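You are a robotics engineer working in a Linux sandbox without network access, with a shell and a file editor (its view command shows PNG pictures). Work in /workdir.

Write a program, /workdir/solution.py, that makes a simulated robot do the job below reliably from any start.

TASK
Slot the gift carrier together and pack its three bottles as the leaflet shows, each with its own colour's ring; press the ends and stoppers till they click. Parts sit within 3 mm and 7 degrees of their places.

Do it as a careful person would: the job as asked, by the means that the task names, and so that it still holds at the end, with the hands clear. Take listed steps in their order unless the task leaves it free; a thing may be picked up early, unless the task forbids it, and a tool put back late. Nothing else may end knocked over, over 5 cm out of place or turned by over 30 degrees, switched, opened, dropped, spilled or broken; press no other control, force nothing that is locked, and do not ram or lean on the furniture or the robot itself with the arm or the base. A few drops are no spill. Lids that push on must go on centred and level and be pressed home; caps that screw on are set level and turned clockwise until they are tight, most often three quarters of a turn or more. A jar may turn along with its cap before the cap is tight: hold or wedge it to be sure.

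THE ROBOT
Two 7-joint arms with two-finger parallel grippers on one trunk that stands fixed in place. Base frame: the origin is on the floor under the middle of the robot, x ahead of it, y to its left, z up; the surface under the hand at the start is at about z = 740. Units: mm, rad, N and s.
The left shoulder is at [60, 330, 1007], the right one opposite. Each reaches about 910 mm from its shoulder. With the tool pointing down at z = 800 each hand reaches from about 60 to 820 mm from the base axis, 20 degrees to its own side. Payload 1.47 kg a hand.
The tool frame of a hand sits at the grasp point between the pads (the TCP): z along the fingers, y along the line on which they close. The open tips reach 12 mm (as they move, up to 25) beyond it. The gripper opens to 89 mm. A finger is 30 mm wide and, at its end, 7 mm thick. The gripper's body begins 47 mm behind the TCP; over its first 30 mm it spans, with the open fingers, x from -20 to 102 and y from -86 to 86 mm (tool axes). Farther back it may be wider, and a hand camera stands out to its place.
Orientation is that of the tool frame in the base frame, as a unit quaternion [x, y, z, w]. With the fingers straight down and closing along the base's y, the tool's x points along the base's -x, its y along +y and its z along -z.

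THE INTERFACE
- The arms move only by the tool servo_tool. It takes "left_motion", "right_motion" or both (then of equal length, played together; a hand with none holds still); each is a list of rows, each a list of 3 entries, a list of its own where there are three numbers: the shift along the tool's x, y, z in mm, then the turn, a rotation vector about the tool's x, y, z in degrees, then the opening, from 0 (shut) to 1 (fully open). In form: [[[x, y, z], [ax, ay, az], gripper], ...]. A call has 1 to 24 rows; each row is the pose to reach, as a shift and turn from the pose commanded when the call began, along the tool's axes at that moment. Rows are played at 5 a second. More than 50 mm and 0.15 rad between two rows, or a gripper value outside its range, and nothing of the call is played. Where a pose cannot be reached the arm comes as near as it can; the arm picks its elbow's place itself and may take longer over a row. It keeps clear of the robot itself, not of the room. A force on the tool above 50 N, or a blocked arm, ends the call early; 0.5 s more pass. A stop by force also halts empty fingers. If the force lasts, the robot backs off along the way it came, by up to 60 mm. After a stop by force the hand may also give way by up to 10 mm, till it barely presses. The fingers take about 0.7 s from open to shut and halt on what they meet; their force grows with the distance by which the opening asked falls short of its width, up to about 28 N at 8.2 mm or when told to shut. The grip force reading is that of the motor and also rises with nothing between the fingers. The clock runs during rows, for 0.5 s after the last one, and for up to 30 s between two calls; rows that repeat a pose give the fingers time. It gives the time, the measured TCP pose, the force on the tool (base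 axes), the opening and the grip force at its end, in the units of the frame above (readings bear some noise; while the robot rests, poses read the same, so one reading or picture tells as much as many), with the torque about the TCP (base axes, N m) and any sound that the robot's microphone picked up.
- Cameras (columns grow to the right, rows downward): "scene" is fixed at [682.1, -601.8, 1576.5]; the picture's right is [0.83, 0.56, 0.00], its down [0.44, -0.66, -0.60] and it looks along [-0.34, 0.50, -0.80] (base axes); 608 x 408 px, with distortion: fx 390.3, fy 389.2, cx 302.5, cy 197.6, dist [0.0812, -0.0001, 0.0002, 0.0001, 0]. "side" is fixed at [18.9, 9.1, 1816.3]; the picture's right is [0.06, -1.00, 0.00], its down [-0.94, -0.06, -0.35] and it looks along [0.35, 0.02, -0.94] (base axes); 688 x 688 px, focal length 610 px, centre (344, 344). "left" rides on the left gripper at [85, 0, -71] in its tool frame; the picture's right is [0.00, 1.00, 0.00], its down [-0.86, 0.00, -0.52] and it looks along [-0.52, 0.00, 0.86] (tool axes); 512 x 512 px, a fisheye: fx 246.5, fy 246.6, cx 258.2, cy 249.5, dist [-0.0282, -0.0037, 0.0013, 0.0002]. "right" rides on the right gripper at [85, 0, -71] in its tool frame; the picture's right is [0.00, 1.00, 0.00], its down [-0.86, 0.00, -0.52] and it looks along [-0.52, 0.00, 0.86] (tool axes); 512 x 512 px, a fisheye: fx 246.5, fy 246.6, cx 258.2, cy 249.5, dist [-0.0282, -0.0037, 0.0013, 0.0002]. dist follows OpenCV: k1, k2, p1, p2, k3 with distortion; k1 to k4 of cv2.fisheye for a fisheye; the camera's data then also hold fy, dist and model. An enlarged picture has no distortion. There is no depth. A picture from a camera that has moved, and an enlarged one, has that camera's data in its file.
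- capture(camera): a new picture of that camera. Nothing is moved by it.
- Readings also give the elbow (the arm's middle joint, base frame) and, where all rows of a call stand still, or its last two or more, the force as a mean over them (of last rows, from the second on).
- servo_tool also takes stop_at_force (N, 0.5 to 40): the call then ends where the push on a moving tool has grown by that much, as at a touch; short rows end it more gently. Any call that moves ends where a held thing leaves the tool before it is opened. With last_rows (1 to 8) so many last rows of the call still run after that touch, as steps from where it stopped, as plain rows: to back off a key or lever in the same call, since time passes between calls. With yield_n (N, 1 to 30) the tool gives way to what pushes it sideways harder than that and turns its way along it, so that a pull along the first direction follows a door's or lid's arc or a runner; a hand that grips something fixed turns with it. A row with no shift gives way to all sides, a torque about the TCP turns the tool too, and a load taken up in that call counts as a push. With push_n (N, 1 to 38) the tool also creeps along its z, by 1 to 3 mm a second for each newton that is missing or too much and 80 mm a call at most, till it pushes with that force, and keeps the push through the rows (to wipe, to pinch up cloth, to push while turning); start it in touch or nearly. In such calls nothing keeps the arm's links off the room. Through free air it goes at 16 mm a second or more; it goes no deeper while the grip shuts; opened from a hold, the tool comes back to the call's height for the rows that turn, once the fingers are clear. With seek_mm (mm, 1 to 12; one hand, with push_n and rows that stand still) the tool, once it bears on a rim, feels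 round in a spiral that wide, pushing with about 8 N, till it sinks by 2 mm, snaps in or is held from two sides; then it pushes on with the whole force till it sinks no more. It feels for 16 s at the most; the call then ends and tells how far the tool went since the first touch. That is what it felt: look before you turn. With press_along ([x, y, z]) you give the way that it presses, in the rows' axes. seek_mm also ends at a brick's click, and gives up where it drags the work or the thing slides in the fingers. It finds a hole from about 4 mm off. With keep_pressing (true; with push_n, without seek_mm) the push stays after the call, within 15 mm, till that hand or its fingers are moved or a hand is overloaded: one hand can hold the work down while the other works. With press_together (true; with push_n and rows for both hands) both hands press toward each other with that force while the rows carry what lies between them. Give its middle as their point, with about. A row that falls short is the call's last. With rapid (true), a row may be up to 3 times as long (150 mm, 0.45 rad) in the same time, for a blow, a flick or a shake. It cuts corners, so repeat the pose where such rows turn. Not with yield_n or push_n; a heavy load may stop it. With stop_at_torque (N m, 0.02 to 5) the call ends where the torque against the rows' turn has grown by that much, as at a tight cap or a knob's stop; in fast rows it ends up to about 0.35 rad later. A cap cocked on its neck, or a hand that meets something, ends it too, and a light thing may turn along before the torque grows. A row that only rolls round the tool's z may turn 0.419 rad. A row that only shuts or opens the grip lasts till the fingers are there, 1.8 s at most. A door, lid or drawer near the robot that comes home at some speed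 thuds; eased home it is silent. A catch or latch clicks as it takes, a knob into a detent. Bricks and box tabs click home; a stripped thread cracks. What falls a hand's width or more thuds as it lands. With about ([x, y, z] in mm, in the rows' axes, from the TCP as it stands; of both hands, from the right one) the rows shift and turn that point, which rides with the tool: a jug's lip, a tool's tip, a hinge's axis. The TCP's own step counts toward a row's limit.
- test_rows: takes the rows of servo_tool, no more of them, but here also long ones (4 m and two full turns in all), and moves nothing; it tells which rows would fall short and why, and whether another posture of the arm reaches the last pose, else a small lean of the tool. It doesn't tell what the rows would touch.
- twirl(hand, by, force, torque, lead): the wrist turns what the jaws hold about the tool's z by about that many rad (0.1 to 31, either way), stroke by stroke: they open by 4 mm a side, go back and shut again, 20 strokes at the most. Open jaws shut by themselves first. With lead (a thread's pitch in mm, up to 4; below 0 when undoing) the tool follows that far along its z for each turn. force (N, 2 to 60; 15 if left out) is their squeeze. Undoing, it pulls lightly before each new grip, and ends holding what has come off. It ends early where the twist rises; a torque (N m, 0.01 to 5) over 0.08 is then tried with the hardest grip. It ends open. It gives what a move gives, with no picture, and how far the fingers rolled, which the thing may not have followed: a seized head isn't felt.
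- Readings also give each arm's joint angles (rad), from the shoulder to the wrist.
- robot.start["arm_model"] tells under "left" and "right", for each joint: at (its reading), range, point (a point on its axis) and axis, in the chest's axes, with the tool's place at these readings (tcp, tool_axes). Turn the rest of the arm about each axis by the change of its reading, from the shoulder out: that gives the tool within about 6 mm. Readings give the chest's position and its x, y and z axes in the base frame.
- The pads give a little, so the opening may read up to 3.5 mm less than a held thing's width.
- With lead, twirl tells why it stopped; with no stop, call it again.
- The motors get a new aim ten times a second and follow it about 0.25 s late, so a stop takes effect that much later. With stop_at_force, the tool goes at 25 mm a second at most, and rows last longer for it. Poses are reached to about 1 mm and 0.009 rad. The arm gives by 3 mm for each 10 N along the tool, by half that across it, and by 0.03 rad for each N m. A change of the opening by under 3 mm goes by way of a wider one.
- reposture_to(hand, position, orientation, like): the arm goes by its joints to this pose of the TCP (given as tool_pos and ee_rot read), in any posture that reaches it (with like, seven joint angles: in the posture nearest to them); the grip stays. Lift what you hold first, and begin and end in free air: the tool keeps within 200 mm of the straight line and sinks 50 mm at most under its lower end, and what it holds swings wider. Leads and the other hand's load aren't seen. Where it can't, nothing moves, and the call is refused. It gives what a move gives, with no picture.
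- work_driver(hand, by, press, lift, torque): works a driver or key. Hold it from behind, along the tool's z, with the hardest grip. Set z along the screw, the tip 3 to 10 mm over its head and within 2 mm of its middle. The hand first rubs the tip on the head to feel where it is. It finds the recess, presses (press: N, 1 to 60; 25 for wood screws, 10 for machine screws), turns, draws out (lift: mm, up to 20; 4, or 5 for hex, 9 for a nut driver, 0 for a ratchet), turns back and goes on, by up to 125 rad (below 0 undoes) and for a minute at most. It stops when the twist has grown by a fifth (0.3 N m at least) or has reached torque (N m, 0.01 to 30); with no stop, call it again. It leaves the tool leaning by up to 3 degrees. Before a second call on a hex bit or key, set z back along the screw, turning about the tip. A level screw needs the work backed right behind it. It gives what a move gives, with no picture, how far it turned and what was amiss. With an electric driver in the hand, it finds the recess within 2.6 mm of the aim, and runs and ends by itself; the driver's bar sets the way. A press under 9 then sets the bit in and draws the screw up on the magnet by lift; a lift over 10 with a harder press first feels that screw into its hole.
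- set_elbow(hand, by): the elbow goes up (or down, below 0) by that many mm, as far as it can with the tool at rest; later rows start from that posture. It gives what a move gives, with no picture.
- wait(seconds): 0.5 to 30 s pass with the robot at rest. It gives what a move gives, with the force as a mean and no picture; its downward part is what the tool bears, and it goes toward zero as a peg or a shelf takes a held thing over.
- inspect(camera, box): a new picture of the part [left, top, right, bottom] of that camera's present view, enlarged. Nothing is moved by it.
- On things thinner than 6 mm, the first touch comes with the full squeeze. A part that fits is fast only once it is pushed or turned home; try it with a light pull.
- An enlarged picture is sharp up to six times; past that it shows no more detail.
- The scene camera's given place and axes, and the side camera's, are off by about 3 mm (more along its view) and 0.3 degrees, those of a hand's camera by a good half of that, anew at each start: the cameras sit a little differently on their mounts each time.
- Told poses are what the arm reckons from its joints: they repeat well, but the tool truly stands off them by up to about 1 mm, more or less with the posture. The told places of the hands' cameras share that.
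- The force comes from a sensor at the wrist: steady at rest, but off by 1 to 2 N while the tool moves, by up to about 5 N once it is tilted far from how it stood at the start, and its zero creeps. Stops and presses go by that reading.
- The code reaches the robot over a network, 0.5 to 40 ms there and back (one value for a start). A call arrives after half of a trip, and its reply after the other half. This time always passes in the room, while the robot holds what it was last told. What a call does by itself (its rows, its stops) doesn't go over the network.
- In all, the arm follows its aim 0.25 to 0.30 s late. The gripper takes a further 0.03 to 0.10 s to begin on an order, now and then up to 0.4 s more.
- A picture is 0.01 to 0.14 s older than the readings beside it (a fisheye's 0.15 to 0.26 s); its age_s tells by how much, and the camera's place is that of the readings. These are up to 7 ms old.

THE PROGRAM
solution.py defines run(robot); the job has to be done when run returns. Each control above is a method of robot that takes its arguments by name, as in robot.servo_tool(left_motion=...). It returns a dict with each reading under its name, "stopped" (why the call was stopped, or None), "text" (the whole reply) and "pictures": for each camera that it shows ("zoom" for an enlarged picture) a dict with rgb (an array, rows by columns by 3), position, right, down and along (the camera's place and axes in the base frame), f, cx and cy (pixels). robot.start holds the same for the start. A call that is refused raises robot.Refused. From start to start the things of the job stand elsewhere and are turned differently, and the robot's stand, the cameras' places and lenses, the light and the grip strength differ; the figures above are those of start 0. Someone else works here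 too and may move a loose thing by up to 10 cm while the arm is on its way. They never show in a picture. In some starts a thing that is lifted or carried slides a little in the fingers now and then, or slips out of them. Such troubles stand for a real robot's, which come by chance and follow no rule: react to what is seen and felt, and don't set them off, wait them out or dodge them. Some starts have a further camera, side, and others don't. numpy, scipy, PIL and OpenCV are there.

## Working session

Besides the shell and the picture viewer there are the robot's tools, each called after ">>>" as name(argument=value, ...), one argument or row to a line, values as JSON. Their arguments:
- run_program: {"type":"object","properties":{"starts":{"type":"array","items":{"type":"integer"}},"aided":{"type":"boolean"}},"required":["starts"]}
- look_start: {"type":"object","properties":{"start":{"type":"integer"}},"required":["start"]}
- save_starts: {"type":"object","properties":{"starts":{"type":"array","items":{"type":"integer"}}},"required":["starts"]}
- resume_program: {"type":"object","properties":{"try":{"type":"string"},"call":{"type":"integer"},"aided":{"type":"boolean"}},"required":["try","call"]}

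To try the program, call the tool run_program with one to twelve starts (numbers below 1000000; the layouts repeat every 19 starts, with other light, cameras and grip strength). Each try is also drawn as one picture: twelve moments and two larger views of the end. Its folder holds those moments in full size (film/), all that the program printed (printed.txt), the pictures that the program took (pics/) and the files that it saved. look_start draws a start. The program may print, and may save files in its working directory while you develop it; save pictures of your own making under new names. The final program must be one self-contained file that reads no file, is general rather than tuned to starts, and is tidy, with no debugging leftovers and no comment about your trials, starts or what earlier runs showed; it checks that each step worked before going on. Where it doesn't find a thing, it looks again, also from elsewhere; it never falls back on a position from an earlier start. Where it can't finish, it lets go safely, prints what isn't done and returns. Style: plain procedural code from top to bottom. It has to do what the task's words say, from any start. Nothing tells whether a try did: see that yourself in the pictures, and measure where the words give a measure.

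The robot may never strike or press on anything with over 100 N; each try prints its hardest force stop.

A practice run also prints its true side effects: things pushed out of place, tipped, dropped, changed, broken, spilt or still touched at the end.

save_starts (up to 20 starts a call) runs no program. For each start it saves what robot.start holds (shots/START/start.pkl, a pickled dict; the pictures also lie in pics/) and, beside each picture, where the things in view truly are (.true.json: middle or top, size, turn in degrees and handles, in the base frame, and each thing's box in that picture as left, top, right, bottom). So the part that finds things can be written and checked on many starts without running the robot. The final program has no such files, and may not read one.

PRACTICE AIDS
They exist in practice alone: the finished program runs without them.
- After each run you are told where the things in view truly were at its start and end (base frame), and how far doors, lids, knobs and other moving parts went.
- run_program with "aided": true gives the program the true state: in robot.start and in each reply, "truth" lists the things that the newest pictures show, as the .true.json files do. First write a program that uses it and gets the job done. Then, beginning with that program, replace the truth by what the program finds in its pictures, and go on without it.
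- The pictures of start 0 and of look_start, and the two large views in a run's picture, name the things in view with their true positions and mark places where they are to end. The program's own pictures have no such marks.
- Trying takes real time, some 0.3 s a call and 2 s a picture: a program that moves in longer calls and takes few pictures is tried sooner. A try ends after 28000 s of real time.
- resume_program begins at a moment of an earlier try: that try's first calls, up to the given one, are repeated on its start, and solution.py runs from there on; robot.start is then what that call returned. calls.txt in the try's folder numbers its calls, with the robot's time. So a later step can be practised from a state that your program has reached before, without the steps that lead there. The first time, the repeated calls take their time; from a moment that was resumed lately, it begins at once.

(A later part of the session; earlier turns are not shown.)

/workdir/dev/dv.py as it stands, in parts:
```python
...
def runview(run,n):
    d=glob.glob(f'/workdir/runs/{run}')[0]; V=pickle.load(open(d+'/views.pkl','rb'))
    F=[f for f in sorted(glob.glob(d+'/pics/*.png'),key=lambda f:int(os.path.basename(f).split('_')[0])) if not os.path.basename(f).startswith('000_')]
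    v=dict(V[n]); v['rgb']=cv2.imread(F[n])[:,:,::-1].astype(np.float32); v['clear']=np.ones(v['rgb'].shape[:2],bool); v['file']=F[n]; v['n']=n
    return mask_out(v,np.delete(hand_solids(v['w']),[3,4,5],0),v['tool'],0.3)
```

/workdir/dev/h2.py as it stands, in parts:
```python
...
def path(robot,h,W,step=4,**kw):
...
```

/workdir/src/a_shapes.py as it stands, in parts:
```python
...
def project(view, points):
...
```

```bash
cd /workdir && cat src/c_find.py; cat dev/t16.py; cat dev/ov.py | head -30
```

```text
# ---------------------------------------------------------------- finding the things

KIT = [("end", "light", 79, 100, 0), ("end", "light", 79, 52, 0), ("divider", "dark", 79, 4, 0),
       ("divider", "dark", 79, -42, 0), ("side", "light", -76, 0, 90), ("side", "light", -121, 0, 90)]
WANTED = ([("floor", "dark", 1)] + [("bottle", colour, 1) for colour in BOTTLE_ORDER]
          + [("ring", colour, 1) for colour in BOTTLE_ORDER]
          + [("stopper", "dark", 3), ("peg", "green", 2), ("end", "light", 2), ("side", "light", 2),
             ("divider", "dark", 2), ("bar", "dark", 1)])
ROUND = ("bottle", "ring", "stopper", "peg")
ASKEW = np.array([0.6, 0.6, 1.3, 0.8, 0.8, 0.6])
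LEAST_SCORE = {"floor": 2.3, "bottle": 1.85, "ring": 2.0, "stopper": 2.35, "peg": 2.0, "end": 2.1, "side": 2.3,
               "divider": 2.4, "bar": 2.3}


def of_kind(things, kind, colour=None):
    return [thing for thing in things if thing["kind"] == kind and colour in (None, thing["colour"])]


def without_trays(things):
    return [thing for thing in things if "tray" not in thing["kind"]]


def table_extent(views):
    """Near, far, right and left edge of the table top."""
    area, gap = (0, 1300, -1000, 1000), 5.0
    share = cv2.blur(plane_maps(views, area, TABLE, "table", gap)[0][0], (3, 3)) > 0.3
    _, labels, stats, _ = cv2.connectedComponentsWithStats(share.astype(np.uint8))
    share = np.isin(labels, 1 + np.flatnonzero(stats[1:, 4] > 0.15 * stats[1:, 4].max()))
    xs, ys = np.flatnonzero(share.sum(1) > 30), np.flatnonzero(share.sum(0) > 30)
    return np.array([area[0] + gap * xs[0], area[0] + gap * xs[-1], area[2] + gap * ys[0], area[2] + gap * ys[-1]])


def ground_under(things, point):
    for tray_ in of_kind(things, "parts tray") + of_kind(things, "bottle tray"):
        if (np.abs(carry(inverse(tray_["pose"]), point)[:2]) < [146, 127]).all():
            return TRAY_FLOOR
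    return TABLE


def stand_on_ground(thing, things):
    thing["pose"] = standing(*thing["pose"][:2, 3], ground_under(things, thing["pose"][:3, 3]), yaw_of(thing["pose"]))


def settle(thing, things, slack=0.0):
    """Lifts a thing out of the ground; lays a fallen one flat on it if it nearly is."""
    ground = ground_under(things, middle_of(thing)[0])
    if fallen(thing):
        frame = thing["pose"] @ inverse(LIES[thing["kind"]])
        flat = standing(*frame[:2, 3], ground, yaw_of(frame)) @ LIES[thing["kind"]]
        if np.abs(carry(flat - thing["pose"], SHAPES[thing["kind"]]["edges"][:, :3])[:, 2]).max() < 2.5:
            thing["pose"] = flat
    lowest = carry(thing["pose"], SHAPES[thing["kind"]]["edges"][:, :3])[:, 2].min()
    thing["pose"] = shift(z=max(0.0, ground - slack - lowest)) @ thing["pose"]


def find_leaflet(views, area):
    for score, pose in search(views, "leaflet", "paper", area, [TABLE], np.arange(-40, 41, 2), 1):
        leaflet = new_thing("leaflet", "paper", pose @ shift(-20) @ LEAFLET_LEAN)
        if score + measure([leaflet], views, [], (6, 6, 2, 0.5, 1, 2)) > 1.1:
            return [leaflet]
    return []


def find_trays(views, area, things):
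    """Both trays, and the plates that stand in the holders of one of them."""
    places = search(views, "parts tray", "grey", area, [TABLE], np.arange(-30, 31, 2), 12)
    trials = []
    for score, pose in places:
        group = [new_thing("parts tray", "grey", pose)]
        group += [new_thing(kind, colour, pose @ standing(x, y, 6, yaw)) for kind, colour, x, y, yaw in KIT]
        if score > 0.55 and all(np.abs(pose - trial[1][0]["pose"])[:2, 3].max() > 12 for trial in trials):
            trials.append((measure(group, views, things + group, (8, 8, 0.5, 0.1, 0.1, 2)), group))
    found = []
    if trials and max(trial[0] for trial in trials) > 0.3:
        group = max(trials, key=lambda trial: trial[0])[1]
        found = group[:1] + [plate_ for plate_ in group[1:]
                             if measure([plate_], views, things + group, (1, 1, 0.5, 0.2, 0.2, 0.5)) > 0.3]
    for score, pose in places:
        if score > 0.6 and all(np.abs(pose - tray_["pose"])[:2, 3].max() > 230 for tray_ in found[:1]):
            found.append(new_thing("bottle tray", "grey", pose))
            measure(found[-1:], views, things + found, (5, 3, 0.5, 0.1, 0.1, 1))
            break
    return found


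def overlaps(thing, other):
    points = carry(thing["pose"], SHAPES[thing["kind"]]["edges"][:, :3])
    points = carry(inverse(other["pose"]), points + 0.3 * (middle_of(thing)[0] - points))
    solids = SHAPES[other["kind"]]["solids"]
    offsets = np.abs(points[:, None] - solids[:, :3])
    offsets[..., 0] = np.where(solids[:, 6] > 0, np.hypot(offsets[..., 0], offsets[..., 1]), offsets[..., 0])
    return (offsets < solids[:, 3:6]).all(2).any(1).mean() > 0.25


def plainness(thing, views, things, spread, frame=None):
    return 2 * measure([thing], views, things, spread, frame) + colour_share(thing, views, things)


def standing_guesses(views, kind, colour, area, things, count):
    yaws = [0] if kind in ROUND else np.arange(0, 180, {"floor": 3, "end": 6, "divider": 5}.get(kind, 2))
    bases = {"bar": [TABLE + 2, TABLE + 14], "floor": [TABLE]}.get(kind, [TABLE + 3])
    for score, pose in search(views, kind, colour, area, bases, yaws, count + (2 if kind in ROUND else 6)):
        thing = new_thing(kind, colour, pose)
        if kind == "bar":
            spread = (3, 3, 5, 1, 1.5, 1.5)
        else:
            stand_on_ground(thing, things)
            spread = (3, 3, 1.5, 0.1, 0.1, 0.1 if kind in ROUND else 2)
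        yield score + plainness(thing, views, things, spread), thing


def fallen_guesses(views, kind, colour, area, things, count):
    yaws = np.arange(0, 180, 10 if kind in ROUND else 3)
    spread = (3, 3, 4, 4, 0.1, 8) if kind in ROUND else (3, 3, 5, 1, 1.5, 1.5)
    for score, pose in search(views, "fallen " + kind, colour, area, [TABLE + 2, TABLE + 14], yaws, count + 5):
        for frame in (pose, pose @ turn(z=180)):
            thing = new_thing(kind, colour, frame @ LIES[kind])
            yield score + plainness(thing, views, things, spread, frame) - 0.35 * (kind in ROUND), thing


def tumbled_fit(views, kind, colour, things, pose):
    """Measures such a thing from the pose; a fallen one comes back with its y axis up."""
    thing = new_thing(kind, colour, pose)
    for size in (5.0, 4.0, 2.0):
        score = plainness(thing, views, things, size * ASKEW, shift(*middle_of(thing)[0]))
    if fallen(thing):
        spin = -np.degrees(np.arctan2(*thing["pose"][2, :2]))
        thing["pose"] = thing["pose"] @ turn(z=spin if kind in ROUND else 180 * round(spin / 180))
    return score + 0.5, thing


def tumbled_guesses(views, kind, colour, area, things):
    shape, centre, rng = SHAPES[kind], middle_of(new_thing(kind, colour, np.eye(4)))[0], np.random.default_rng(0)
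    cloud = surface_points(shape["solids"] - [0, 0, 0, 2, 2, 2, 0], 8.0)
    cloud = (shape["patches"] * [0.85, 0.85, 1] if kind in ROUND else cloud) - centre
    starts = []
    for pose in search_any_way(views, cloud, colour, area, without_trays(things)):
        if len(starts) < 8 and all(np.abs((pose - other)[:3, 2:] * [40, 1]).sum() > 10 for other in starts):
            starts.append(pose)
    fits = [tumbled_fit(views, kind, colour, things, pose @ shift(*-centre)) for pose in starts]
    for hop in range(18):
        pose = max(fits, key=lambda fit: fit[0])[1]["pose"] @ shift(*centre)
        if hop % 7 == 4:
            pose = pose @ turn(x=90 if kind == "bar" else 180)
        else:
            pose = shift(z=rng.normal() * 9) @ pose @ turn(*rng.normal(size=3) * 4)
        fits.append(tumbled_fit(views, kind, colour, things, pose @ shift(*-centre)))
    score, thing = max(fits, key=lambda fit: fit[0])
    if kind == "bar" and thing["pose"][2, 2] < -0.7:
        thing["pose"] = thing["pose"] @ shift(z=12) @ turn(x=180)
    yield score, thing


def find_kind(views, kind, colour, area, things, count, lost):
    """Up to that many things of the kind that are not yet among the things, the plainest first."""
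    trials, found = list(standing_guesses(views, kind, colour, area, things, count)), []
    if kind == "bar" or lost and kind in ("stopper", "peg"):
        trials += fallen_guesses(views, kind, colour, area, things, count)
    if lost and kind in ("end", "side", "divider", "bar", "bottle"):
        trials += tumbled_guesses(views, kind, colour, area, things)
    least = LEAST_SCORE[kind] + 0.8 * (kind == "bar" and len(views) < 3)
    for score, thing in sorted(trials, key=lambda trial: -trial[0]):
        settle(thing, things)
        if score > least and not any(overlaps(thing, other) for other in without_trays(things) + found):
            found.append(thing)
    log('  find', colour, kind, [f'{s:.2f}{"F" * int(fallen(t))}' for s, t in sorted(trials, key=lambda t: -t[0])[:count + 3]], [at(t) for t in found[:count]])  #dev
    return found[:count]


def missing_from(things):
    return [(kind, colour, count - len(of_kind(things, kind, colour))) for kind, colour, count in WANTED
            if len(of_kind(things, kind, colour)) < count]


def find_things(views, table, things, only=None, lost=False):
    """Adds to the things what they lack and the views show; lost ones may lie any way."""
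    area = table + [4, -80, 10, -10]
    if not of_kind(things, "leaflet"):
        things += find_leaflet(views, area)
    for leaflet in of_kind(things, "leaflet"):
        views = [mask_out(view, SHAPES["leaflet"]["solids"], leaflet["pose"], 0) for view in views]
    if not only and not of_kind(things, "parts tray") + of_kind(things, "bottle tray"):
        things += find_trays(views, area, things)
    for kind, colour, count in missing_from(things):
        if only in (None, kind):
            things += find_kind(views, kind, colour, area, things, count, lost)
import sys; sys.path.insert(0,'/workdir/dev')
from t14 import *
def at(t): return f"{middle_of(t)[0].round()} lean {np.degrees(np.arccos(t['pose'][2,2])):.0f} yup {t['pose'][2,1]:.2f}"
dv.at=at; dv.log=print
C={(r[:3]+':'+r.split('start')[1],i):(r,f) for r,i,f in cases()}; ims=[]
for a in sys.argv[1:]:
    s,i=a.rsplit(':',1); r,f=C[s,int(i)]; V=load(r,f); t0=time.time(); k=f['kind']
    T=find_kind(V,k,f['colour'],f['area'],f['things'],f['count'],True); print(a,f"{time.time()-t0:.1f}s",[(np.round(u['centre']).tolist(),u['tilt']) for u in f['truth']])
    for t in T:
        o=overlay(V[0],[t],f['things']); c=np.clip((project(V[0],middle_of(t)[0][None])[0]*2).astype(int),150,874); ims.append(o[c[1]-150:c[1]+150,c[0]-150:c[0]+150])
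cv2.imwrite('v/a.png',np.hstack(ims)[:,:,::-1])
"""ov.py RUN n n n ... : overlays of logged views"""
import sys; sys.path.insert(0,'/workdir/dev')
from dv import *
ims=[]
for n in sys.argv[2:]:
    plain=n.endswith('p'); v=runview(sys.argv[1],int(n.rstrip('p'))); T=[t for t in v.get('things',[]) if t['kind'] in GRIPS or t['kind']=='floor'] if not plain else []
    o=cv2.resize(overlay(v,T,v.get('things',[])),(640,640),interpolation=cv2.INTER_AREA); cv2.putText(o,n,(5,25),0,.8,(255,255,255),2); ims.append(o)
while len(ims)%3 and len(ims)>3: ims.append(ims[0]*0)
cv2.imwrite('v/a.png',np.vstack([np.hstack(ims[i:i+3]) for i in range(0,len(ims),3)])[:,:,::-1])
```

```bash
cd /workdir && grep "  find" runs/033_start121/log.txt | tail -10 | cut -c1-120; python3 dev/ov.py 033_start121 102 103p 106p
```

```text
  find yellow ring ['1.50', '1.31', '0.56'] []
  find yellow ring ['1.75', '1.49', '0.55'] []
  find yellow ring ['1.67', '1.49', '0.56'] []
  find yellow ring ['1.59', '1.51', '0.58'] []
  find yellow ring ['1.52', '1.34', '0.37'] []
  find yellow ring ['1.52', '1.40', '0.59'] []
  find yellow ring ['1.53', '1.31', '0.59'] []
  find yellow ring ['1.53', '0.44', '0.38'] []
  find yellow ring ['1.53', '1.21', '0.61'] []
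  find yellow ring ['1.50', '1.31', '0.63'] []
```

View /workdir/v/a.png

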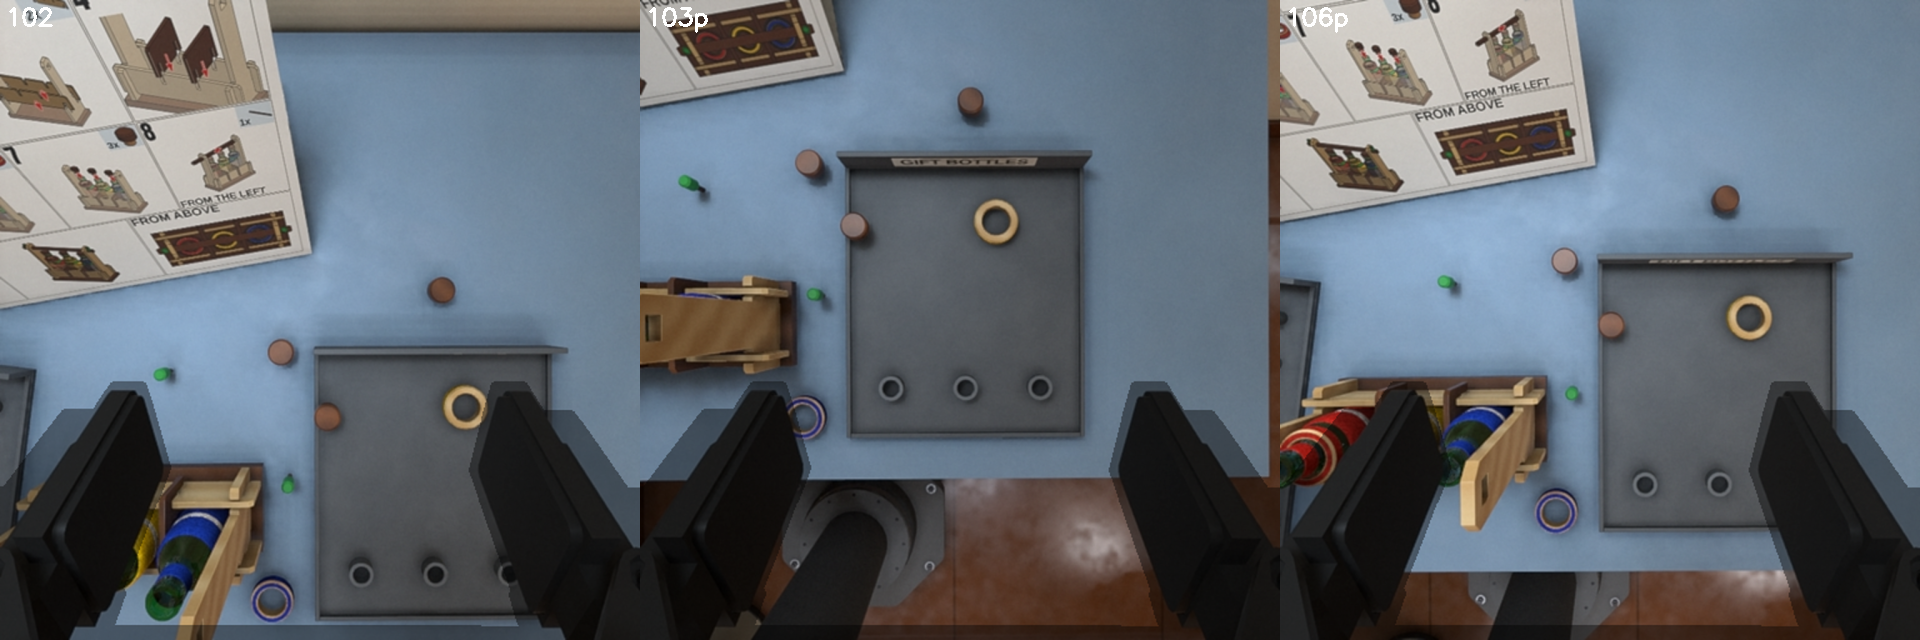

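```bash
cd /workdir && sed -n 130,282p src/a_shapes.py
```

```text
            "patches": edges[edges[:, 2] == height, :3] * [0.97, 0.6, 1]}


def lathe(profile, solids, gap):
    """A round thing; the profile lists radius, height, and 1 where the next stretch has the own colour."""
    rows, barrels, patches = [], [], []
    slopes = unit(np.diff(np.array(profile, float)[:, :2], axis=0))
    for i in range(1, len(profile) - 1):
        radius, height, own = profile[i]
        count = max(16, round(2 * np.pi * radius / gap))
        for angle in np.arange(count) * 2 * np.pi / count:
            out = np.array([np.cos(angle), np.sin(angle), 0.0])
            normals = [slope[1] * out - slope[0] * UP for slope in slopes[i - 1:i + 1]]
            rows.append(np.r_[radius * out + height * UP, np.cross(UP, out), normals[0], normals[1],
                              own * profile[i - 1][2]])
            if own:
                patches.append((radius + profile[i + 1][0]) / 2 * out + (height + profile[i + 1][1]) / 2 * UP)
        if profile[i + 1][0] == radius and profile[i + 1][1] > height:
            barrels += [(radius, z, own) for z in spaced(height, profile[i + 1][1], gap)[1:-1]]
    return {"edges": np.array(rows), "solids": np.array(solids), "barrels": barrels, "patches": np.array(patches)}


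def tray(fittings):
    walls = [box(-148, 148, -129, 129, 0, 6), box(143, 148, -129, 129, 0, 47), box(-148, -143, -129, 129, 0, 12),
             box(-148, 148, 124, 129, 0, 12), box(-148, 148, -129, -124, 0, 12)]
    return slab([oblong(0, 0, 148, 129)], 10.0, walls + fittings, 6.0)


def finger_reach(width):
    return np.sqrt(55.0 ** 2 - (width / 2 - 9) ** 2) - 30


def hand_solids(width):
    """The gripper and its camera as boxes in the tool frame."""
    tip, pad, knuckle = finger_reach(width), width / 2, 52.5 + 0.4 * width
    solids = [box(-23, 29, -52, 52, -47, -80), box(-29, 29, -52, 52, -80, -110), box(-35, 35, -52, 52, -110, -145),
              box(-56, -30, -17, 17, -82, -120), box(72, 105, -24, 24, -66, -110), box(30, 100, -16, 16, -105, -135)]
    for side in (1, -1):
        solids += [box(-15.5, 15.5, side * pad, side * (pad + 7), tip - 10, tip),
                   box(-15.5, 15.5, side * pad, side * (pad + 14), tip - 39, tip - 10)]
        for part in (0.2, 0.5, 0.8):
            outer = pad + 14 + (knuckle - pad - 14) * (part + 0.2)
            low = tip - 31 + (-9 - tip) * (part - 0.15) / 0.65
            solids.append(box(-18, 18, side * pad, side * outer, -70, low))
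    return np.array(solids)


SHAPES = {
    "floor": slab([oblong(0, 0, 112, 46), oblong(94.5, 0, 5, 22.5)[::-1], oblong(-94.5, 0, 5, 22.5)[::-1]], 16.0,
                  [box(-112, 112, -46, 46, 0, 16)]),
    "end": plate([mirrored([(22, 0), (22, 11), (46, 11), (46, 64.5), (42, 68.5), (36.5, 68.5), (34.5, 64.5),
                            (34.5, 43.5), (27.5, 43.5), (27.5, 64.5), (25.5, 68.5), (22, 68.5), (22, 205),
                            (13, 214)]), oblong(0, 193, 8.5, 6.7)[::-1]], 9.0,
                 [(-22, 22, 0, 186.3), (-46, 46, 11, 43.5), (34.5, 46, 11, 67), (-46, -34.5, 11, 67),
                  (-27.5, 27.5, 11, 67), (8.5, 22, 186, 207), (-22, -8.5, 186, 207), (-15, 15, 199.7, 214)]),
    "side": plate([mirrored([(87.5, 0), (89.5, 4), (89.5, 25), (99.5, 25), (99.5, 4), (101.5, 0), (112, 0),
                             (112, 46), (108, 50), (36.85, 50), (34.85, 46), (34.85, 30), (27.65, 30),
                             (27.65, 46), (25.65, 50)])], 6.0,
                  [(-89.5, 89.5, 0, 30), (99.5, 112, 0, 47), (-112, -99.5, 0, 47), (34.85, 109, 25, 50),
                   (-109, -34.85, 25, 50), (-27.65, 27.65, 25, 50)]),
    "divider": plate([mirrored([(25.5, 0), (27.5, 4), (27.5, 20), (34.5, 20), (34.5, 4), (36.5, 0), (44, 0),
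                                (44, 48), (40, 52)])], 6.0,
                     [(-27.5, 27.5, 0, 20), (34.5, 44, 0, 20), (-44, -34.5, 0, 20), (-44, 44, 20, 49),
                      (-41, 41, 20, 52)]),
    "bar": slab([mirrored([(116, -8), (120, -6), (120, 6), (116, 8)]), round_hole(106.6, 3.5),
                 round_hole(-106.6, 3.5)], 12.0, [box(-119, 119, -8, 8, 0, 12)]),
    "bottle": lathe([(0, 0, 0), (27, 2, 0), (27, 13, 1), (27, 65, 0), (27, 71, 1), (27, 94, 0), (12.5, 112, 0),
                     (13, 122, 1), (13, 136, 0), (13, 149.5, 0), (0, 150, 0)],
                    [post(27, 0, 96), post(19, 96, 105), post(13, 96, 150)], 3.0),
    "ring": lathe([(15, 0, 0), (23, 0, 0), (23, 12, 0), (21.2, 12, 1), (16.8, 12, 0), (15, 12, 0), (15, 0, 0)],
                  [post(23, 0, 12)], 2.0),
    "stopper": lathe([(0, 0, 0), (8.8, 2, 0), (8.8, 12, 1), (14, 12, 1), (14, 23.5, 1), (11.8, 26, 1), (0, 26, 1)],
                     [post(8.8, 0, 12), post(14, 12, 24.5)], 1.5),
    "peg": lathe([(0, 0, 0), (3, 1, 0), (3, 18, 1), (6.5, 18, 1), (6.5, 32.5, 1), (5, 34, 1), (0, 34, 1)],
                 [post(3, 0, 18), post(6.5, 18, 33)], 1.2),
    "parts tray": tray([post(7.5, 6, 18, x, -102) for x in (55, 105)]
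                       + [box(-36, -8, y - 5, y + 5, 6, 26) for y in (-71, 71)]
                       + [box(x - 8, x + 8, -60, 60, 6, 18) for x in (-76, -121)]
                       + [box(49, 109, y - 9, y + 9, 6, 16) for y in (100, 52, 4, -42)]),
    "bottle tray": tray([post(13, 6, 16, -95, y) for y in (-80, 0, 80)]),
    "leaflet": slab([oblong(148.5, 0, 148.5, 210)], 2.0, [box(0, 297, -210, 210, -1, 2)], 10.0),
    "hand": {"solids": np.vstack([hand_solids(54.0), box(-15.5, 15.5, -27, 27, -47, 25), post(48, -330, -145)])},
}
LEAFLET_LEAN = turn(y=-59)
# How each kind lies when it has fallen over: always with its y axis up.
LIES = {kind: shift(z=rest) @ turn(x=90) @ shift(z=-middle)
        for kind, rest, middle in (("end", 4.5, 107), ("side", 3, 25), ("divider", 3, 26), ("bar", 8, 6),
                                   ("bottle", 27, 53), ("stopper", 14, 19), ("peg", 6.5, 26))}


def surface_points(solids, gap):
    points = []
    for solid in solids:
        grid = np.stack(np.meshgrid(*[spaced(-half, half, gap) for half in solid[3:6]]), -1).reshape(-1, 3)
        grid = grid[(np.abs(grid) > solid[3:6] - 1e-6).any(1)]
        if solid[6]:
            grid[:, :2] = unit(grid[:, :2]) * np.abs(grid[:, :2]).max(1, keepdims=True)
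        points.append(grid + solid[:3])
    return np.concatenate(points)


def new_thing(kind, colour, pose):
    return {"kind": kind, "colour": colour, "pose": pose, "state": "loose", "seat": np.eye(4)}


def fallen(thing):
    return thing["pose"][2, 2] < 0.8


def up_of(thing):
    return thing["pose"][:3, 1 if fallen(thing) else 2]


def name_of(thing):
    return f"{thing['colour']} {thing['kind']}" if thing["kind"] in ("bottle", "ring") else thing["kind"]


def middle_of(thing):
    solids = SHAPES[thing["kind"]]["solids"]
    low, high = (solids[:, :3] - solids[:, 3:6]).min(0), (solids[:, :3] + solids[:, 3:6]).max(0)
    return carry(thing["pose"], (low + high) / 2), np.linalg.norm(high - low) / 2


# ---------------------------------------------------------------- cameras

def project(view, points):
    x, y, z = ((points - view["pose"][:3, 3]) @ view["pose"][:3, :3]).T
    k = view["dist"]
    if view["model"] == "fisheye":
        radius = np.hypot(x, y) + 1e-9
        angle = np.arctan2(radius, z)
        scale = angle * np.polyval([k[3], k[2], k[1], k[0], 1], angle ** 2) / radius
        scale = np.where(angle < 1.0, scale, 1e3)
    else:
        depth = np.maximum(z, 1e-3)
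        square = np.minimum((x * x + y * y) / depth ** 2, 2.0)
        scale = (1 + k[0] * square + k[1] * square ** 2) / depth
    return np.c_[x * scale, y * scale] * view["focal"] + view["centre"]


def in_picture(view, pixels, border=3):
    rows, columns = view["rgb"].shape[:2]
    return ((pixels >= border) & (pixels <= [columns - 1 - border, rows - 1 - border])).all(-1)


def hidden_by(solids, pose, eye, points, grow):
    """Which of the points the solids hide from the eye."""
    back = inverse(pose)
    starts = carry(back, points)
    rays = carry(back, eye) - starts
    rays[np.abs(rays) < 1e-6] = 1e-6
    offsets = starts[:, None] - solids[:, :3]
    halves = np.maximum(solids[:, 3:6] + grow, 0.1)
```

```bash
cd /workdir && sed -n 1,48p src/b_vision.py; grep -n "^def " src/b_vision.py; sed -n '/^def search(/,/^def search_any/p' src/b_vision.py | head -70; sed -n '/^def edge_clues/,$p' src/b_vision.py
```

```text
# ---------------------------------------------------------------- colours
# A colour is a range of log(red / green), log(blue / green) and log brightness, each
# counted from the table's as the same camera sees it.

COLOURS = {
    "table": ((-0.09, 0.07), (-0.07, 0.09), (-0.9, 0.6)),
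    "grey": ((0.04, 0.22), (-0.22, -0.02), (-1.5, -0.15)),
    "paper": ((0.06, 0.26), (-0.3, -0.06), (-0.1, 0.9)),
    "dark": ((0.25, 0.8), (-0.6, -0.1), (-2.2, 0.2)),
    "light": ((0.15, 0.6), (-0.9, -0.3), (-1.2, 0.7)),
    "green": ((-3.0, -0.15), (-3.0, -0.22), (-1.1, 0.6)),
    "glass": ((-2.0, 0.18), (-3.0, -0.3), (-3.0, -0.5)),
    "red": ((0.68, 5.0), (-1.0, 0.3), (-3.0, 0.5)),
    "yellow": ((0.1, 0.65), (-5.0, -0.78), (-1.8, 0.6)),
    "blue": ((-2.0, 0.45), (0.16, 5.0), (-3.0, 0.3)),
}


def table_colour(views):
    logs = np.log(np.concatenate([view["rgb"][::4, ::4].reshape(-1, 3) for view in views]) + 4.0)
    logs = logs[(logs.mean(1) > 4.1) & (logs[:, 2] - logs[:, 0] < 0.7) & (logs[:, 2] - logs[:, 1] < 0.35)]
    blueness = logs[:, 2] - logs[:, 0]
    low, high = np.percentile(blueness, [80, 96])
    return np.median(logs[(blueness >= low) & (blueness <= high)], 0)


def likeness(view, rgb, colour):
    logs = np.log(rgb + np.float32(4)) - view["table"].astype(np.float32)
    marks = (logs[..., 0] - logs[..., 1], logs[..., 2] - logs[..., 1], logs.mean(-1))
    margins = [np.minimum(mark - low, high - mark) / soft
               for mark, (low, high), soft in zip(marks, COLOURS[colour], (0.08, 0.08, 0.3))]
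    return np.clip(np.minimum.reduce(margins) + 0.5, 0, 1)


def colours_at(view, pixels):
    pixels = pixels.astype(np.float32)
    return cv2.remap(view["rgb"], pixels[..., 0], pixels[..., 1], cv2.INTER_LINEAR, borderMode=cv2.BORDER_REPLICATE)


def colour_share(thing, views, others):
    """How much of the thing has its own colour in the views."""
    shares = []
    for view in views:
        points = rows_in_sight(carry(thing["pose"], SHAPES[thing["kind"]]["patches"]), thing, view, others)
        if len(points):
            shares += list(likeness(view, colours_at(view, project(view, points)[None]), thing["colour"])[0])
21:def table_colour(views):
29:def likeness(view, rgb, colour):
37:def colours_at(view, pixels):
42:def colour_share(thing, views, others):
52:def mask_out(view, solids, pose, grow):
89:def plane_points(area, height, gap):
94:def plane_maps(views, area, height, colour, gap=GRID):
114:def section_stencil(section, yaw):
133:def search(views, kind, colour, area, bases, yaws, count):
157:def colour_evidence(view, colour, area, things):
169:def evidence_at(views, evidences, points):
175:def search_any_way(views, cloud, colour, area, things):
199:def edge_clues(thing, view, others, frame, reach):
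240:def all_clues(group, views, others, frame, reach):
245:def weigh_clues(offsets, strengths, expected, blur):
252:def measure(group, views, others, spread, frame=None):
295:def true_mount(mount, views, things, others):
def search(views, kind, colour, area, bases, yaws, count):
    """The likeliest poses of such a thing with its middle in the area, best first."""
    sections = SECTIONS[kind]
    pad = section_stencil(max(sections, key=lambda section: section[1]), 0).shape[1] // 2
    wide = np.array(area) + pad * GRID * np.array([-1, 1, -1, 1])
    layers = [[plane_maps(views, wide, base + section[0], section[4] or colour)[0] for section in sections]
              for base in bases]
    rows, columns = layers[0][0].shape[1:]
    size = fft.next_fast_len(rows, True), fft.next_fast_len(columns, True)
    layers = fft.rfft2(np.array(layers), size)
    best, chosen = np.full((rows - 2 * pad, columns - 2 * pad), -9.0), np.zeros((rows - 2 * pad, columns - 2 * pad, 2))
    for yaw in yaws:
        stencils = [section_stencil(section, yaw) for section in sections]
        stencils = [np.pad(stencil, [(0, 0)] + [(pad - stencil.shape[1] // 2, 0)] * 2) for stencil in stencils]
        spectra = np.conj([fft.rfft2(stencil, size) for stencil in stencils])
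        for base, layer in zip(bases, layers):
            scores = fft.irfft2((layer * spectra).sum((0, 1)), size)[:best.shape[0], :best.shape[1]] / len(sections)
            chosen[scores > best] = base, yaw
            best = np.maximum(best, scores)
    peaks = np.argwhere(best >= cv2.dilate(best, np.ones((9, 9))))
    peaks = peaks[np.argsort(-best[tuple(peaks.T)])[:count]]
    return [(best[i, j], standing(area[0] + i * GRID, area[2] + j * GRID, *chosen[i, j])) for i, j in peaks]


def colour_evidence(view, colour, area, things):
    """1 where the view shows the colour over the table, -1 where it shows another, else 0."""
    for thing in things:
        view = mask_out(view, SHAPES[thing["kind"]]["solids"], thing["pose"], 0.5)
    pixels = np.indices(view["clear"].shape)[::-1].transpose(1, 2, 0)
    rays = np.dstack([(pixels - view["centre"]) / view["focal"], np.ones(pixels.shape[:2])]) @ view["pose"][:3, :3].T
    ground = view["pose"][:2, 3] + rays[..., :2] / rays[..., 2:] * (TABLE - view["pose"][2, 3])
    over_table = ((ground > area[0::2]) & (ground < area[1::2])).all(2)
    evidence = (likeness(view, view["rgb"], colour) * (1 + over_table) - 1) * view["clear"]
    return cv2.GaussianBlur(evidence.astype(np.float32), (0, 0), 1.5)


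def evidence_at(views, evidences, points):
    for view, evidence in zip(views, evidences):
        pixels = np.clip(project(view, points.reshape(-1, 3)), -99, 599).reshape(len(points), -1, 2).astype(np.float32)
        yield np.where(points[..., 2] > TABLE, cv2.remap(evidence, pixels, None, cv2.INTER_LINEAR), -1), pixels


def search_any_way(views, cloud, colour, area, things):
def edge_clues(thing, view, others, frame, reach):
    """For each edge sample, up to three picture edges near it.

    Gives their offsets in mm, their strengths, and how the sample's own offset changes with a
    twist of the thing about the frame and with a twist of the camera.
    """
    rows = edge_samples(thing, view, others)
    if len(rows) == 0:
        return np.zeros((0, 3)), np.zeros((0, 3)), np.zeros((0, 12))
    points = rows[:, :3]
    pixels = project(view, points)
    slopes = np.stack([project(view, points + 0.1 * axis) - pixels for axis in np.eye(3)], 2) * 10
    along = unit(np.einsum("nij,nj->ni", slopes, rows[:, 3:6]))
    across = along[:, ::-1] * [1, -1]
    facing = np.einsum("ni,nij->nj", across, slopes)
    scale = np.linalg.norm(facing, axis=1)
    facing /= scale[:, None]
    stride = np.clip(scale / 3, 1, 2.5)[:, None]
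    half = int(np.clip(reach * np.median(scale / stride[:, 0]) + 3, 5, 45))
    steps = np.arange(-half, half + 1) * stride
    line = pixels[:, None] + steps[..., None] * across[:, None]
    rgb = np.mean([colours_at(view, line + along[:, None] * stride[..., None] * aside) for aside in range(-2, 3)], 0)
    change = np.linalg.norm(rgb[:, 2:] - rgb[:, :-2], axis=2)
    contrast = change / (np.minimum(rgb[:, 2:], rgb[:, :-2]).mean(2) + 50)
    strength = contrast ** 2 / (contrast ** 2 + 0.12 ** 2)
    inward = np.sign((facing * rows[:, 6:9]).sum(1))[:, None]
    own = likeness(view, rgb, thing["colour"])
    inside = np.where(inward > 0, np.roll(own, -2, 1), np.roll(own, 2, 1))[:, 1:-1]
    strength *= np.where(inward == 0, 0.7, 1 - 0.6 * rows[:, 9:] * (1 - inside))
    before, middle, after = change[:, :-2], change[:, 1:-1], change[:, 2:]
    strength = strength[:, 1:-1] * (middle >= before) * (middle > after) * clear_at(view, line[:, 2:-2])
    offsets = steps[:, 2:-2] + stride * np.clip(0.5 * (after - before) / (2 * middle - before - after + 1e-6), -1, 1)
    offsets /= scale[:, None]
    order = np.argsort(-strength * np.exp(-0.5 * (offsets / reach) ** 2), 1)[:, :3]
    columns = []
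    for pose, sign in ((frame, 1), (view["pose"], -1)):
        normals = facing @ pose[:3, :3]
        columns += [sign * normals, sign * np.radians(np.cross(carry(inverse(pose), points), normals))]
    return np.take_along_axis(offsets, order, 1), np.take_along_axis(strength, order, 1), np.hstack(columns)


def all_clues(group, views, others, frame, reach):
    clues = [edge_clues(thing, view, others, frame, reach) for thing in group for view in views]
    return [np.concatenate(part) for part in zip(*clues)]


def weigh_clues(offsets, strengths, expected, blur):
    """The weight of each sample, and the offset that its picture edges speak for."""
    nearness = strengths * np.exp(-0.5 * ((offsets - expected[:, None]) / blur) ** 2)
    total = nearness.sum(1)
    return total / (total + 0.25), (nearness * offsets).sum(1) / (total + 1e-9)


def measure(group, views, others, spread, frame=None):
    """Moves the group as one onto its edges in the views; gives the share of edges that are met.

    The spread says how far off the group may be, along and about the axes of the frame.
    Of the bar's edges, the few that tell its place lengthwise count the most.
    """
    spread = np.array(spread, float)
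    start = frame = group[0]["pose"] if frame is None else frame
    size = max(np.linalg.norm(middle_of(thing)[0] - frame[:3, 3]) + middle_of(thing)[1] for thing in group)
    reach = 2 * np.hypot(spread[:3].max(), 0.7 * size * np.radians(spread[3:].max())) + 1.5
    draws = np.random.default_rng(0).normal(size=(1200, 6)) * np.linspace(0, 1.3, 1200)[:, None]
    weights = np.zeros(0)
    for stage, (reach, blurs) in enumerate([(reach, (1.5, 1.0, 0.8)), (3.0, (0.8, 0.6, 0.5, 0.45, 0.45))]):
        offsets, strengths, slopes = all_clues(group, views, others, frame, reach)
        if len(offsets) < 8:
            return 0.0
        slopes, done, steps = slopes[:, :6], untwist(inverse(start) @ frame), np.zeros((1, 6))
        lengthwise = slopes[:, :3] @ frame[:3, :3].T @ group[0]["pose"][:3, 0]
        telling = 1 + 12 * lengthwise ** 2 * (group[0]["kind"] == "bar")
        if stage == 0:
            few = slice(None, None, len(offsets) // 400 + 1)
            misses = offsets[few] - (draws * spread @ slopes[few].T)[..., None]
            scores = (strengths[few] / (1 + (misses / (0.8 + reach / 10)) ** 2)).max(2).mean(1)
            steps = (draws * spread)[np.argsort(0.002 * (draws ** 2).sum(1) - scores)[:8]]
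        results = []
        for step in steps:
            for blur in blurs:
                weights, aims = weigh_clues(offsets, strengths, slopes @ step, blur)
                weighted = slopes.T * weights * min(1.0, 300 / len(weights))
                stiffness = weighted @ slopes + np.diag(spread ** -2.0)
                step = np.linalg.solve(stiffness, weighted @ aims - done / spread ** 2)
            results.append((np.average(weights, weights=telling) - 0.002 * ((step / spread) ** 2).sum(), step))
        moved = frame @ twist(max(results, key=lambda result: result[0])[1])
        for thing in group:
            thing["pose"] = moved @ inverse(frame) @ thing["pose"]
        frame = moved
    return float(np.average(weights, weights=telling) / 0.75)


LIES_FLAT = (3.0, 3.0, 0.4, 0.08, 0.08, 2.0)
MOUNT_SPREAD = np.array([2.0, 2.0, 3.0, 0.2, 0.2, 0.2])


def true_mount(mount, views, things, others):
    """The camera's place on the hand that makes views from all round agree about the things."""
    start = mount
    for blur in (3.0, 2.0, 1.3, 0.8, 0.6, 0.5, 0.45):
        matrix, vector = np.diag(MOUNT_SPREAD ** -2.0), -untwist(inverse(start) @ mount) / MOUNT_SPREAD ** 2
        seen, parts = [dict(view, pose=view["tool"] @ mount) for view in views], []
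        for thing in things:
            offsets, strengths, slopes = all_clues([thing], seen, others, thing["pose"], 2 * blur + 1.5)
            weights, aims = weigh_clues(offsets, strengths, np.zeros(len(offsets)), blur)
            weighted = slopes.T * weights * min(1.0, 1200 / (len(weights) + 1))
            normal, pull = weighted @ slopes, weighted @ aims
            pull[2] -= (thing["pose"][2, 3] - thing["base"]) / LIES_FLAT[2] ** 2
            own = np.linalg.inv(normal[:6, :6] + np.diag(np.array(LIES_FLAT) ** -2.0))
            matrix += normal[6:, 6:] - normal[6:, :6] @ own @ normal[:6, 6:]
            vector += pull[6:] - normal[6:, :6] @ own @ pull[:6]
            parts.append((own @ pull[:6], own @ normal[:6, 6:]))
        step = np.linalg.solve(matrix, vector)
        mount = mount @ twist(step)
        for thing, (alone, coupling) in zip(things, parts):
            thing["pose"] = thing["pose"] @ twist((alone - coupling @ step) * [1, 1, 1, 0, 0, 1])
    return mount
```

```bash
cd /workdir && sed -n 56,132p src/b_vision.py; python3 - <<'E'
import sys; sys.path.insert(0,'/workdir/dev')
from dv import *
ims=[]
def crop(run,n,p,h=45):
    v=runview(run,n); c=project(v,np.array([p],float))[0].astype(int); c=np.clip(c,h,511-h)
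    return cv2.resize(v['rgb'][c[1]-h:c[1]+h,c[0]-h:c[0]+h].astype(np.uint8),(360,360),interpolation=cv2.INTER_CUBIC)
ims=[crop('033_start121',103,(679,-318,752),30),crop('033_start121',100,(728,-444,746),200),crop('033_start132',79,(799,-207,746),100),crop('033_start120',90,(596,-157,930),200)]
cv2.imwrite('v/a.png',np.hstack(ims)[:,:,::-1])
E
```

```text
        points = carry(pose, surface_points([solid], max(4.0, solid[3:6].max() / 6)))
        points = points[unit(points - view["pose"][:3, 3]) @ view["pose"][:3, 2] > 0.55]
        if len(points) > 2:
            hull = cv2.convexHull(np.round(project(view, points)).astype(np.int32))
            cv2.fillConvexPoly(mask, hull, 0)
            cv2.polylines(mask, [hull], True, 0, 3)
    return dict(view, clear=mask > 0)


# ---------------------------------------------------------------- searching
# Pictures are laid on level planes. Where they agree on a colour and an outline, a thing's
# cross-section is there. A section: height, half length, half width (0: round), hole, colour.

GRID = 2.0
SECTIONS = {
    "floor": [(16, 112, 46, 0, None)],
    "bar": [(12, 120, 8, 0, None)],
    "end": [(212, 15, 4.5, 0, None), (150, 22, 4.5, 0, None), (40, 46, 4.5, 0, None)],
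    "side": [(50, 110, 3, 0, None)],
    "divider": [(52, 42, 3, 0, None)],
    "bottle": [(40, 27, 0, 0, None), (86, 27, 0, 0, None), (150, 13, 0, 0, "glass")],
    "ring": [(12, 21.5, 0, 16.5, None)],
    "stopper": [(23, 14, 0, 0, None)],
    "peg": [(31, 6.5, 0, 0, None)],
    "fallen bar": [(16, 120, 6, 0, None)],
    "fallen stopper": [(14, 14, 8, 0, None)],
    "fallen peg": [(6.5, 6.5, 8, 0, None)],
    "parts tray": [(10, 148, 129, 0, None)],
    "bottle tray": [(10, 148, 129, 0, None)],
    "leaflet": [(0, 20, 210, 0, None)],
}


def plane_points(area, height, gap):
    xs, ys = np.arange(area[0], area[1], gap), np.arange(area[2], area[3], gap)
    return np.stack(np.meshgrid(xs, ys, [height], indexing="ij"), -1)[:, :, 0]


def plane_maps(views, area, height, colour, gap=GRID):
    """How much of the colour lies on the plane, and its edges by twice their direction."""
    points = plane_points(area, height, gap)
    sums, weights = np.zeros((3,) + points.shape[:2], np.float32), np.zeros(points.shape[:2], np.float32)
    for view in views:
        pixels = project(view, points.reshape(-1, 3)).reshape(*points.shape[:2], 2)
        clear = cv2.erode(clear_at(view, pixels).astype(np.uint8), np.ones((3, 3)))
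        if not clear.any():
            continue
        rgb = colours_at(view, np.clip(pixels, -9, 999))
        logs = np.log(rgb + np.float32(20))
        along, across = cv2.Sobel(logs, -1, 0, 1) / 8, cv2.Sobel(logs, -1, 1, 0) / 8
        strength = (along ** 2 + across ** 2).sum(2) + 0.004
        weight = clear * ((view["focal"][0] / np.linalg.norm(points - view["pose"][:3, 3], axis=2)) ** 2)
        sums += weight * np.array([likeness(view, rgb, colour), (along ** 2 - across ** 2).sum(2) / strength,
                                   2 * (along * across).sum(2) / strength])
        weights += weight
    return sums / (weights + 0.15), weights


def section_stencil(section, yaw):
    _, half_x, half_y, hole, _ = section
    margin = 5 + min(half_x, half_y or half_x) / 5
    count = int((np.hypot(half_x, half_y) + margin) / GRID) + 2
    east, north = np.meshgrid(*[np.arange(-count, count + 1) * GRID] * 2, indexing="ij")
    cos, sin = np.cos(np.radians(yaw)), np.sin(np.radians(yaw))
    x, y = east * cos + north * sin, north * cos - east * sin
    outside = np.maximum(abs(x) - half_x, abs(y) - half_y) if half_y else np.hypot(x, y) - half_x
    if hole:
        outside = np.maximum(outside, hole - np.hypot(x, y))
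    counts = ~((x > 0.8 * half_x) & (half_y > 5 * half_x))
    inner = np.clip(0.3 - outside / GRID, 0, 1) * (outside > -3 * margin)
    outer = (outside > 1) * (outside < margin + 1) * counts
    rim = np.exp(-(outside / 1.6) ** 2) * counts
    direction = 2 * np.arctan2(*np.gradient(outside)[::-1])
    return np.array([inner / inner.sum() - outer / outer.sum(), 0.7 * rim * np.cos(direction) / rim.sum(),
                     0.7 * rim * np.sin(direction) / rim.sum()], np.float32)
```

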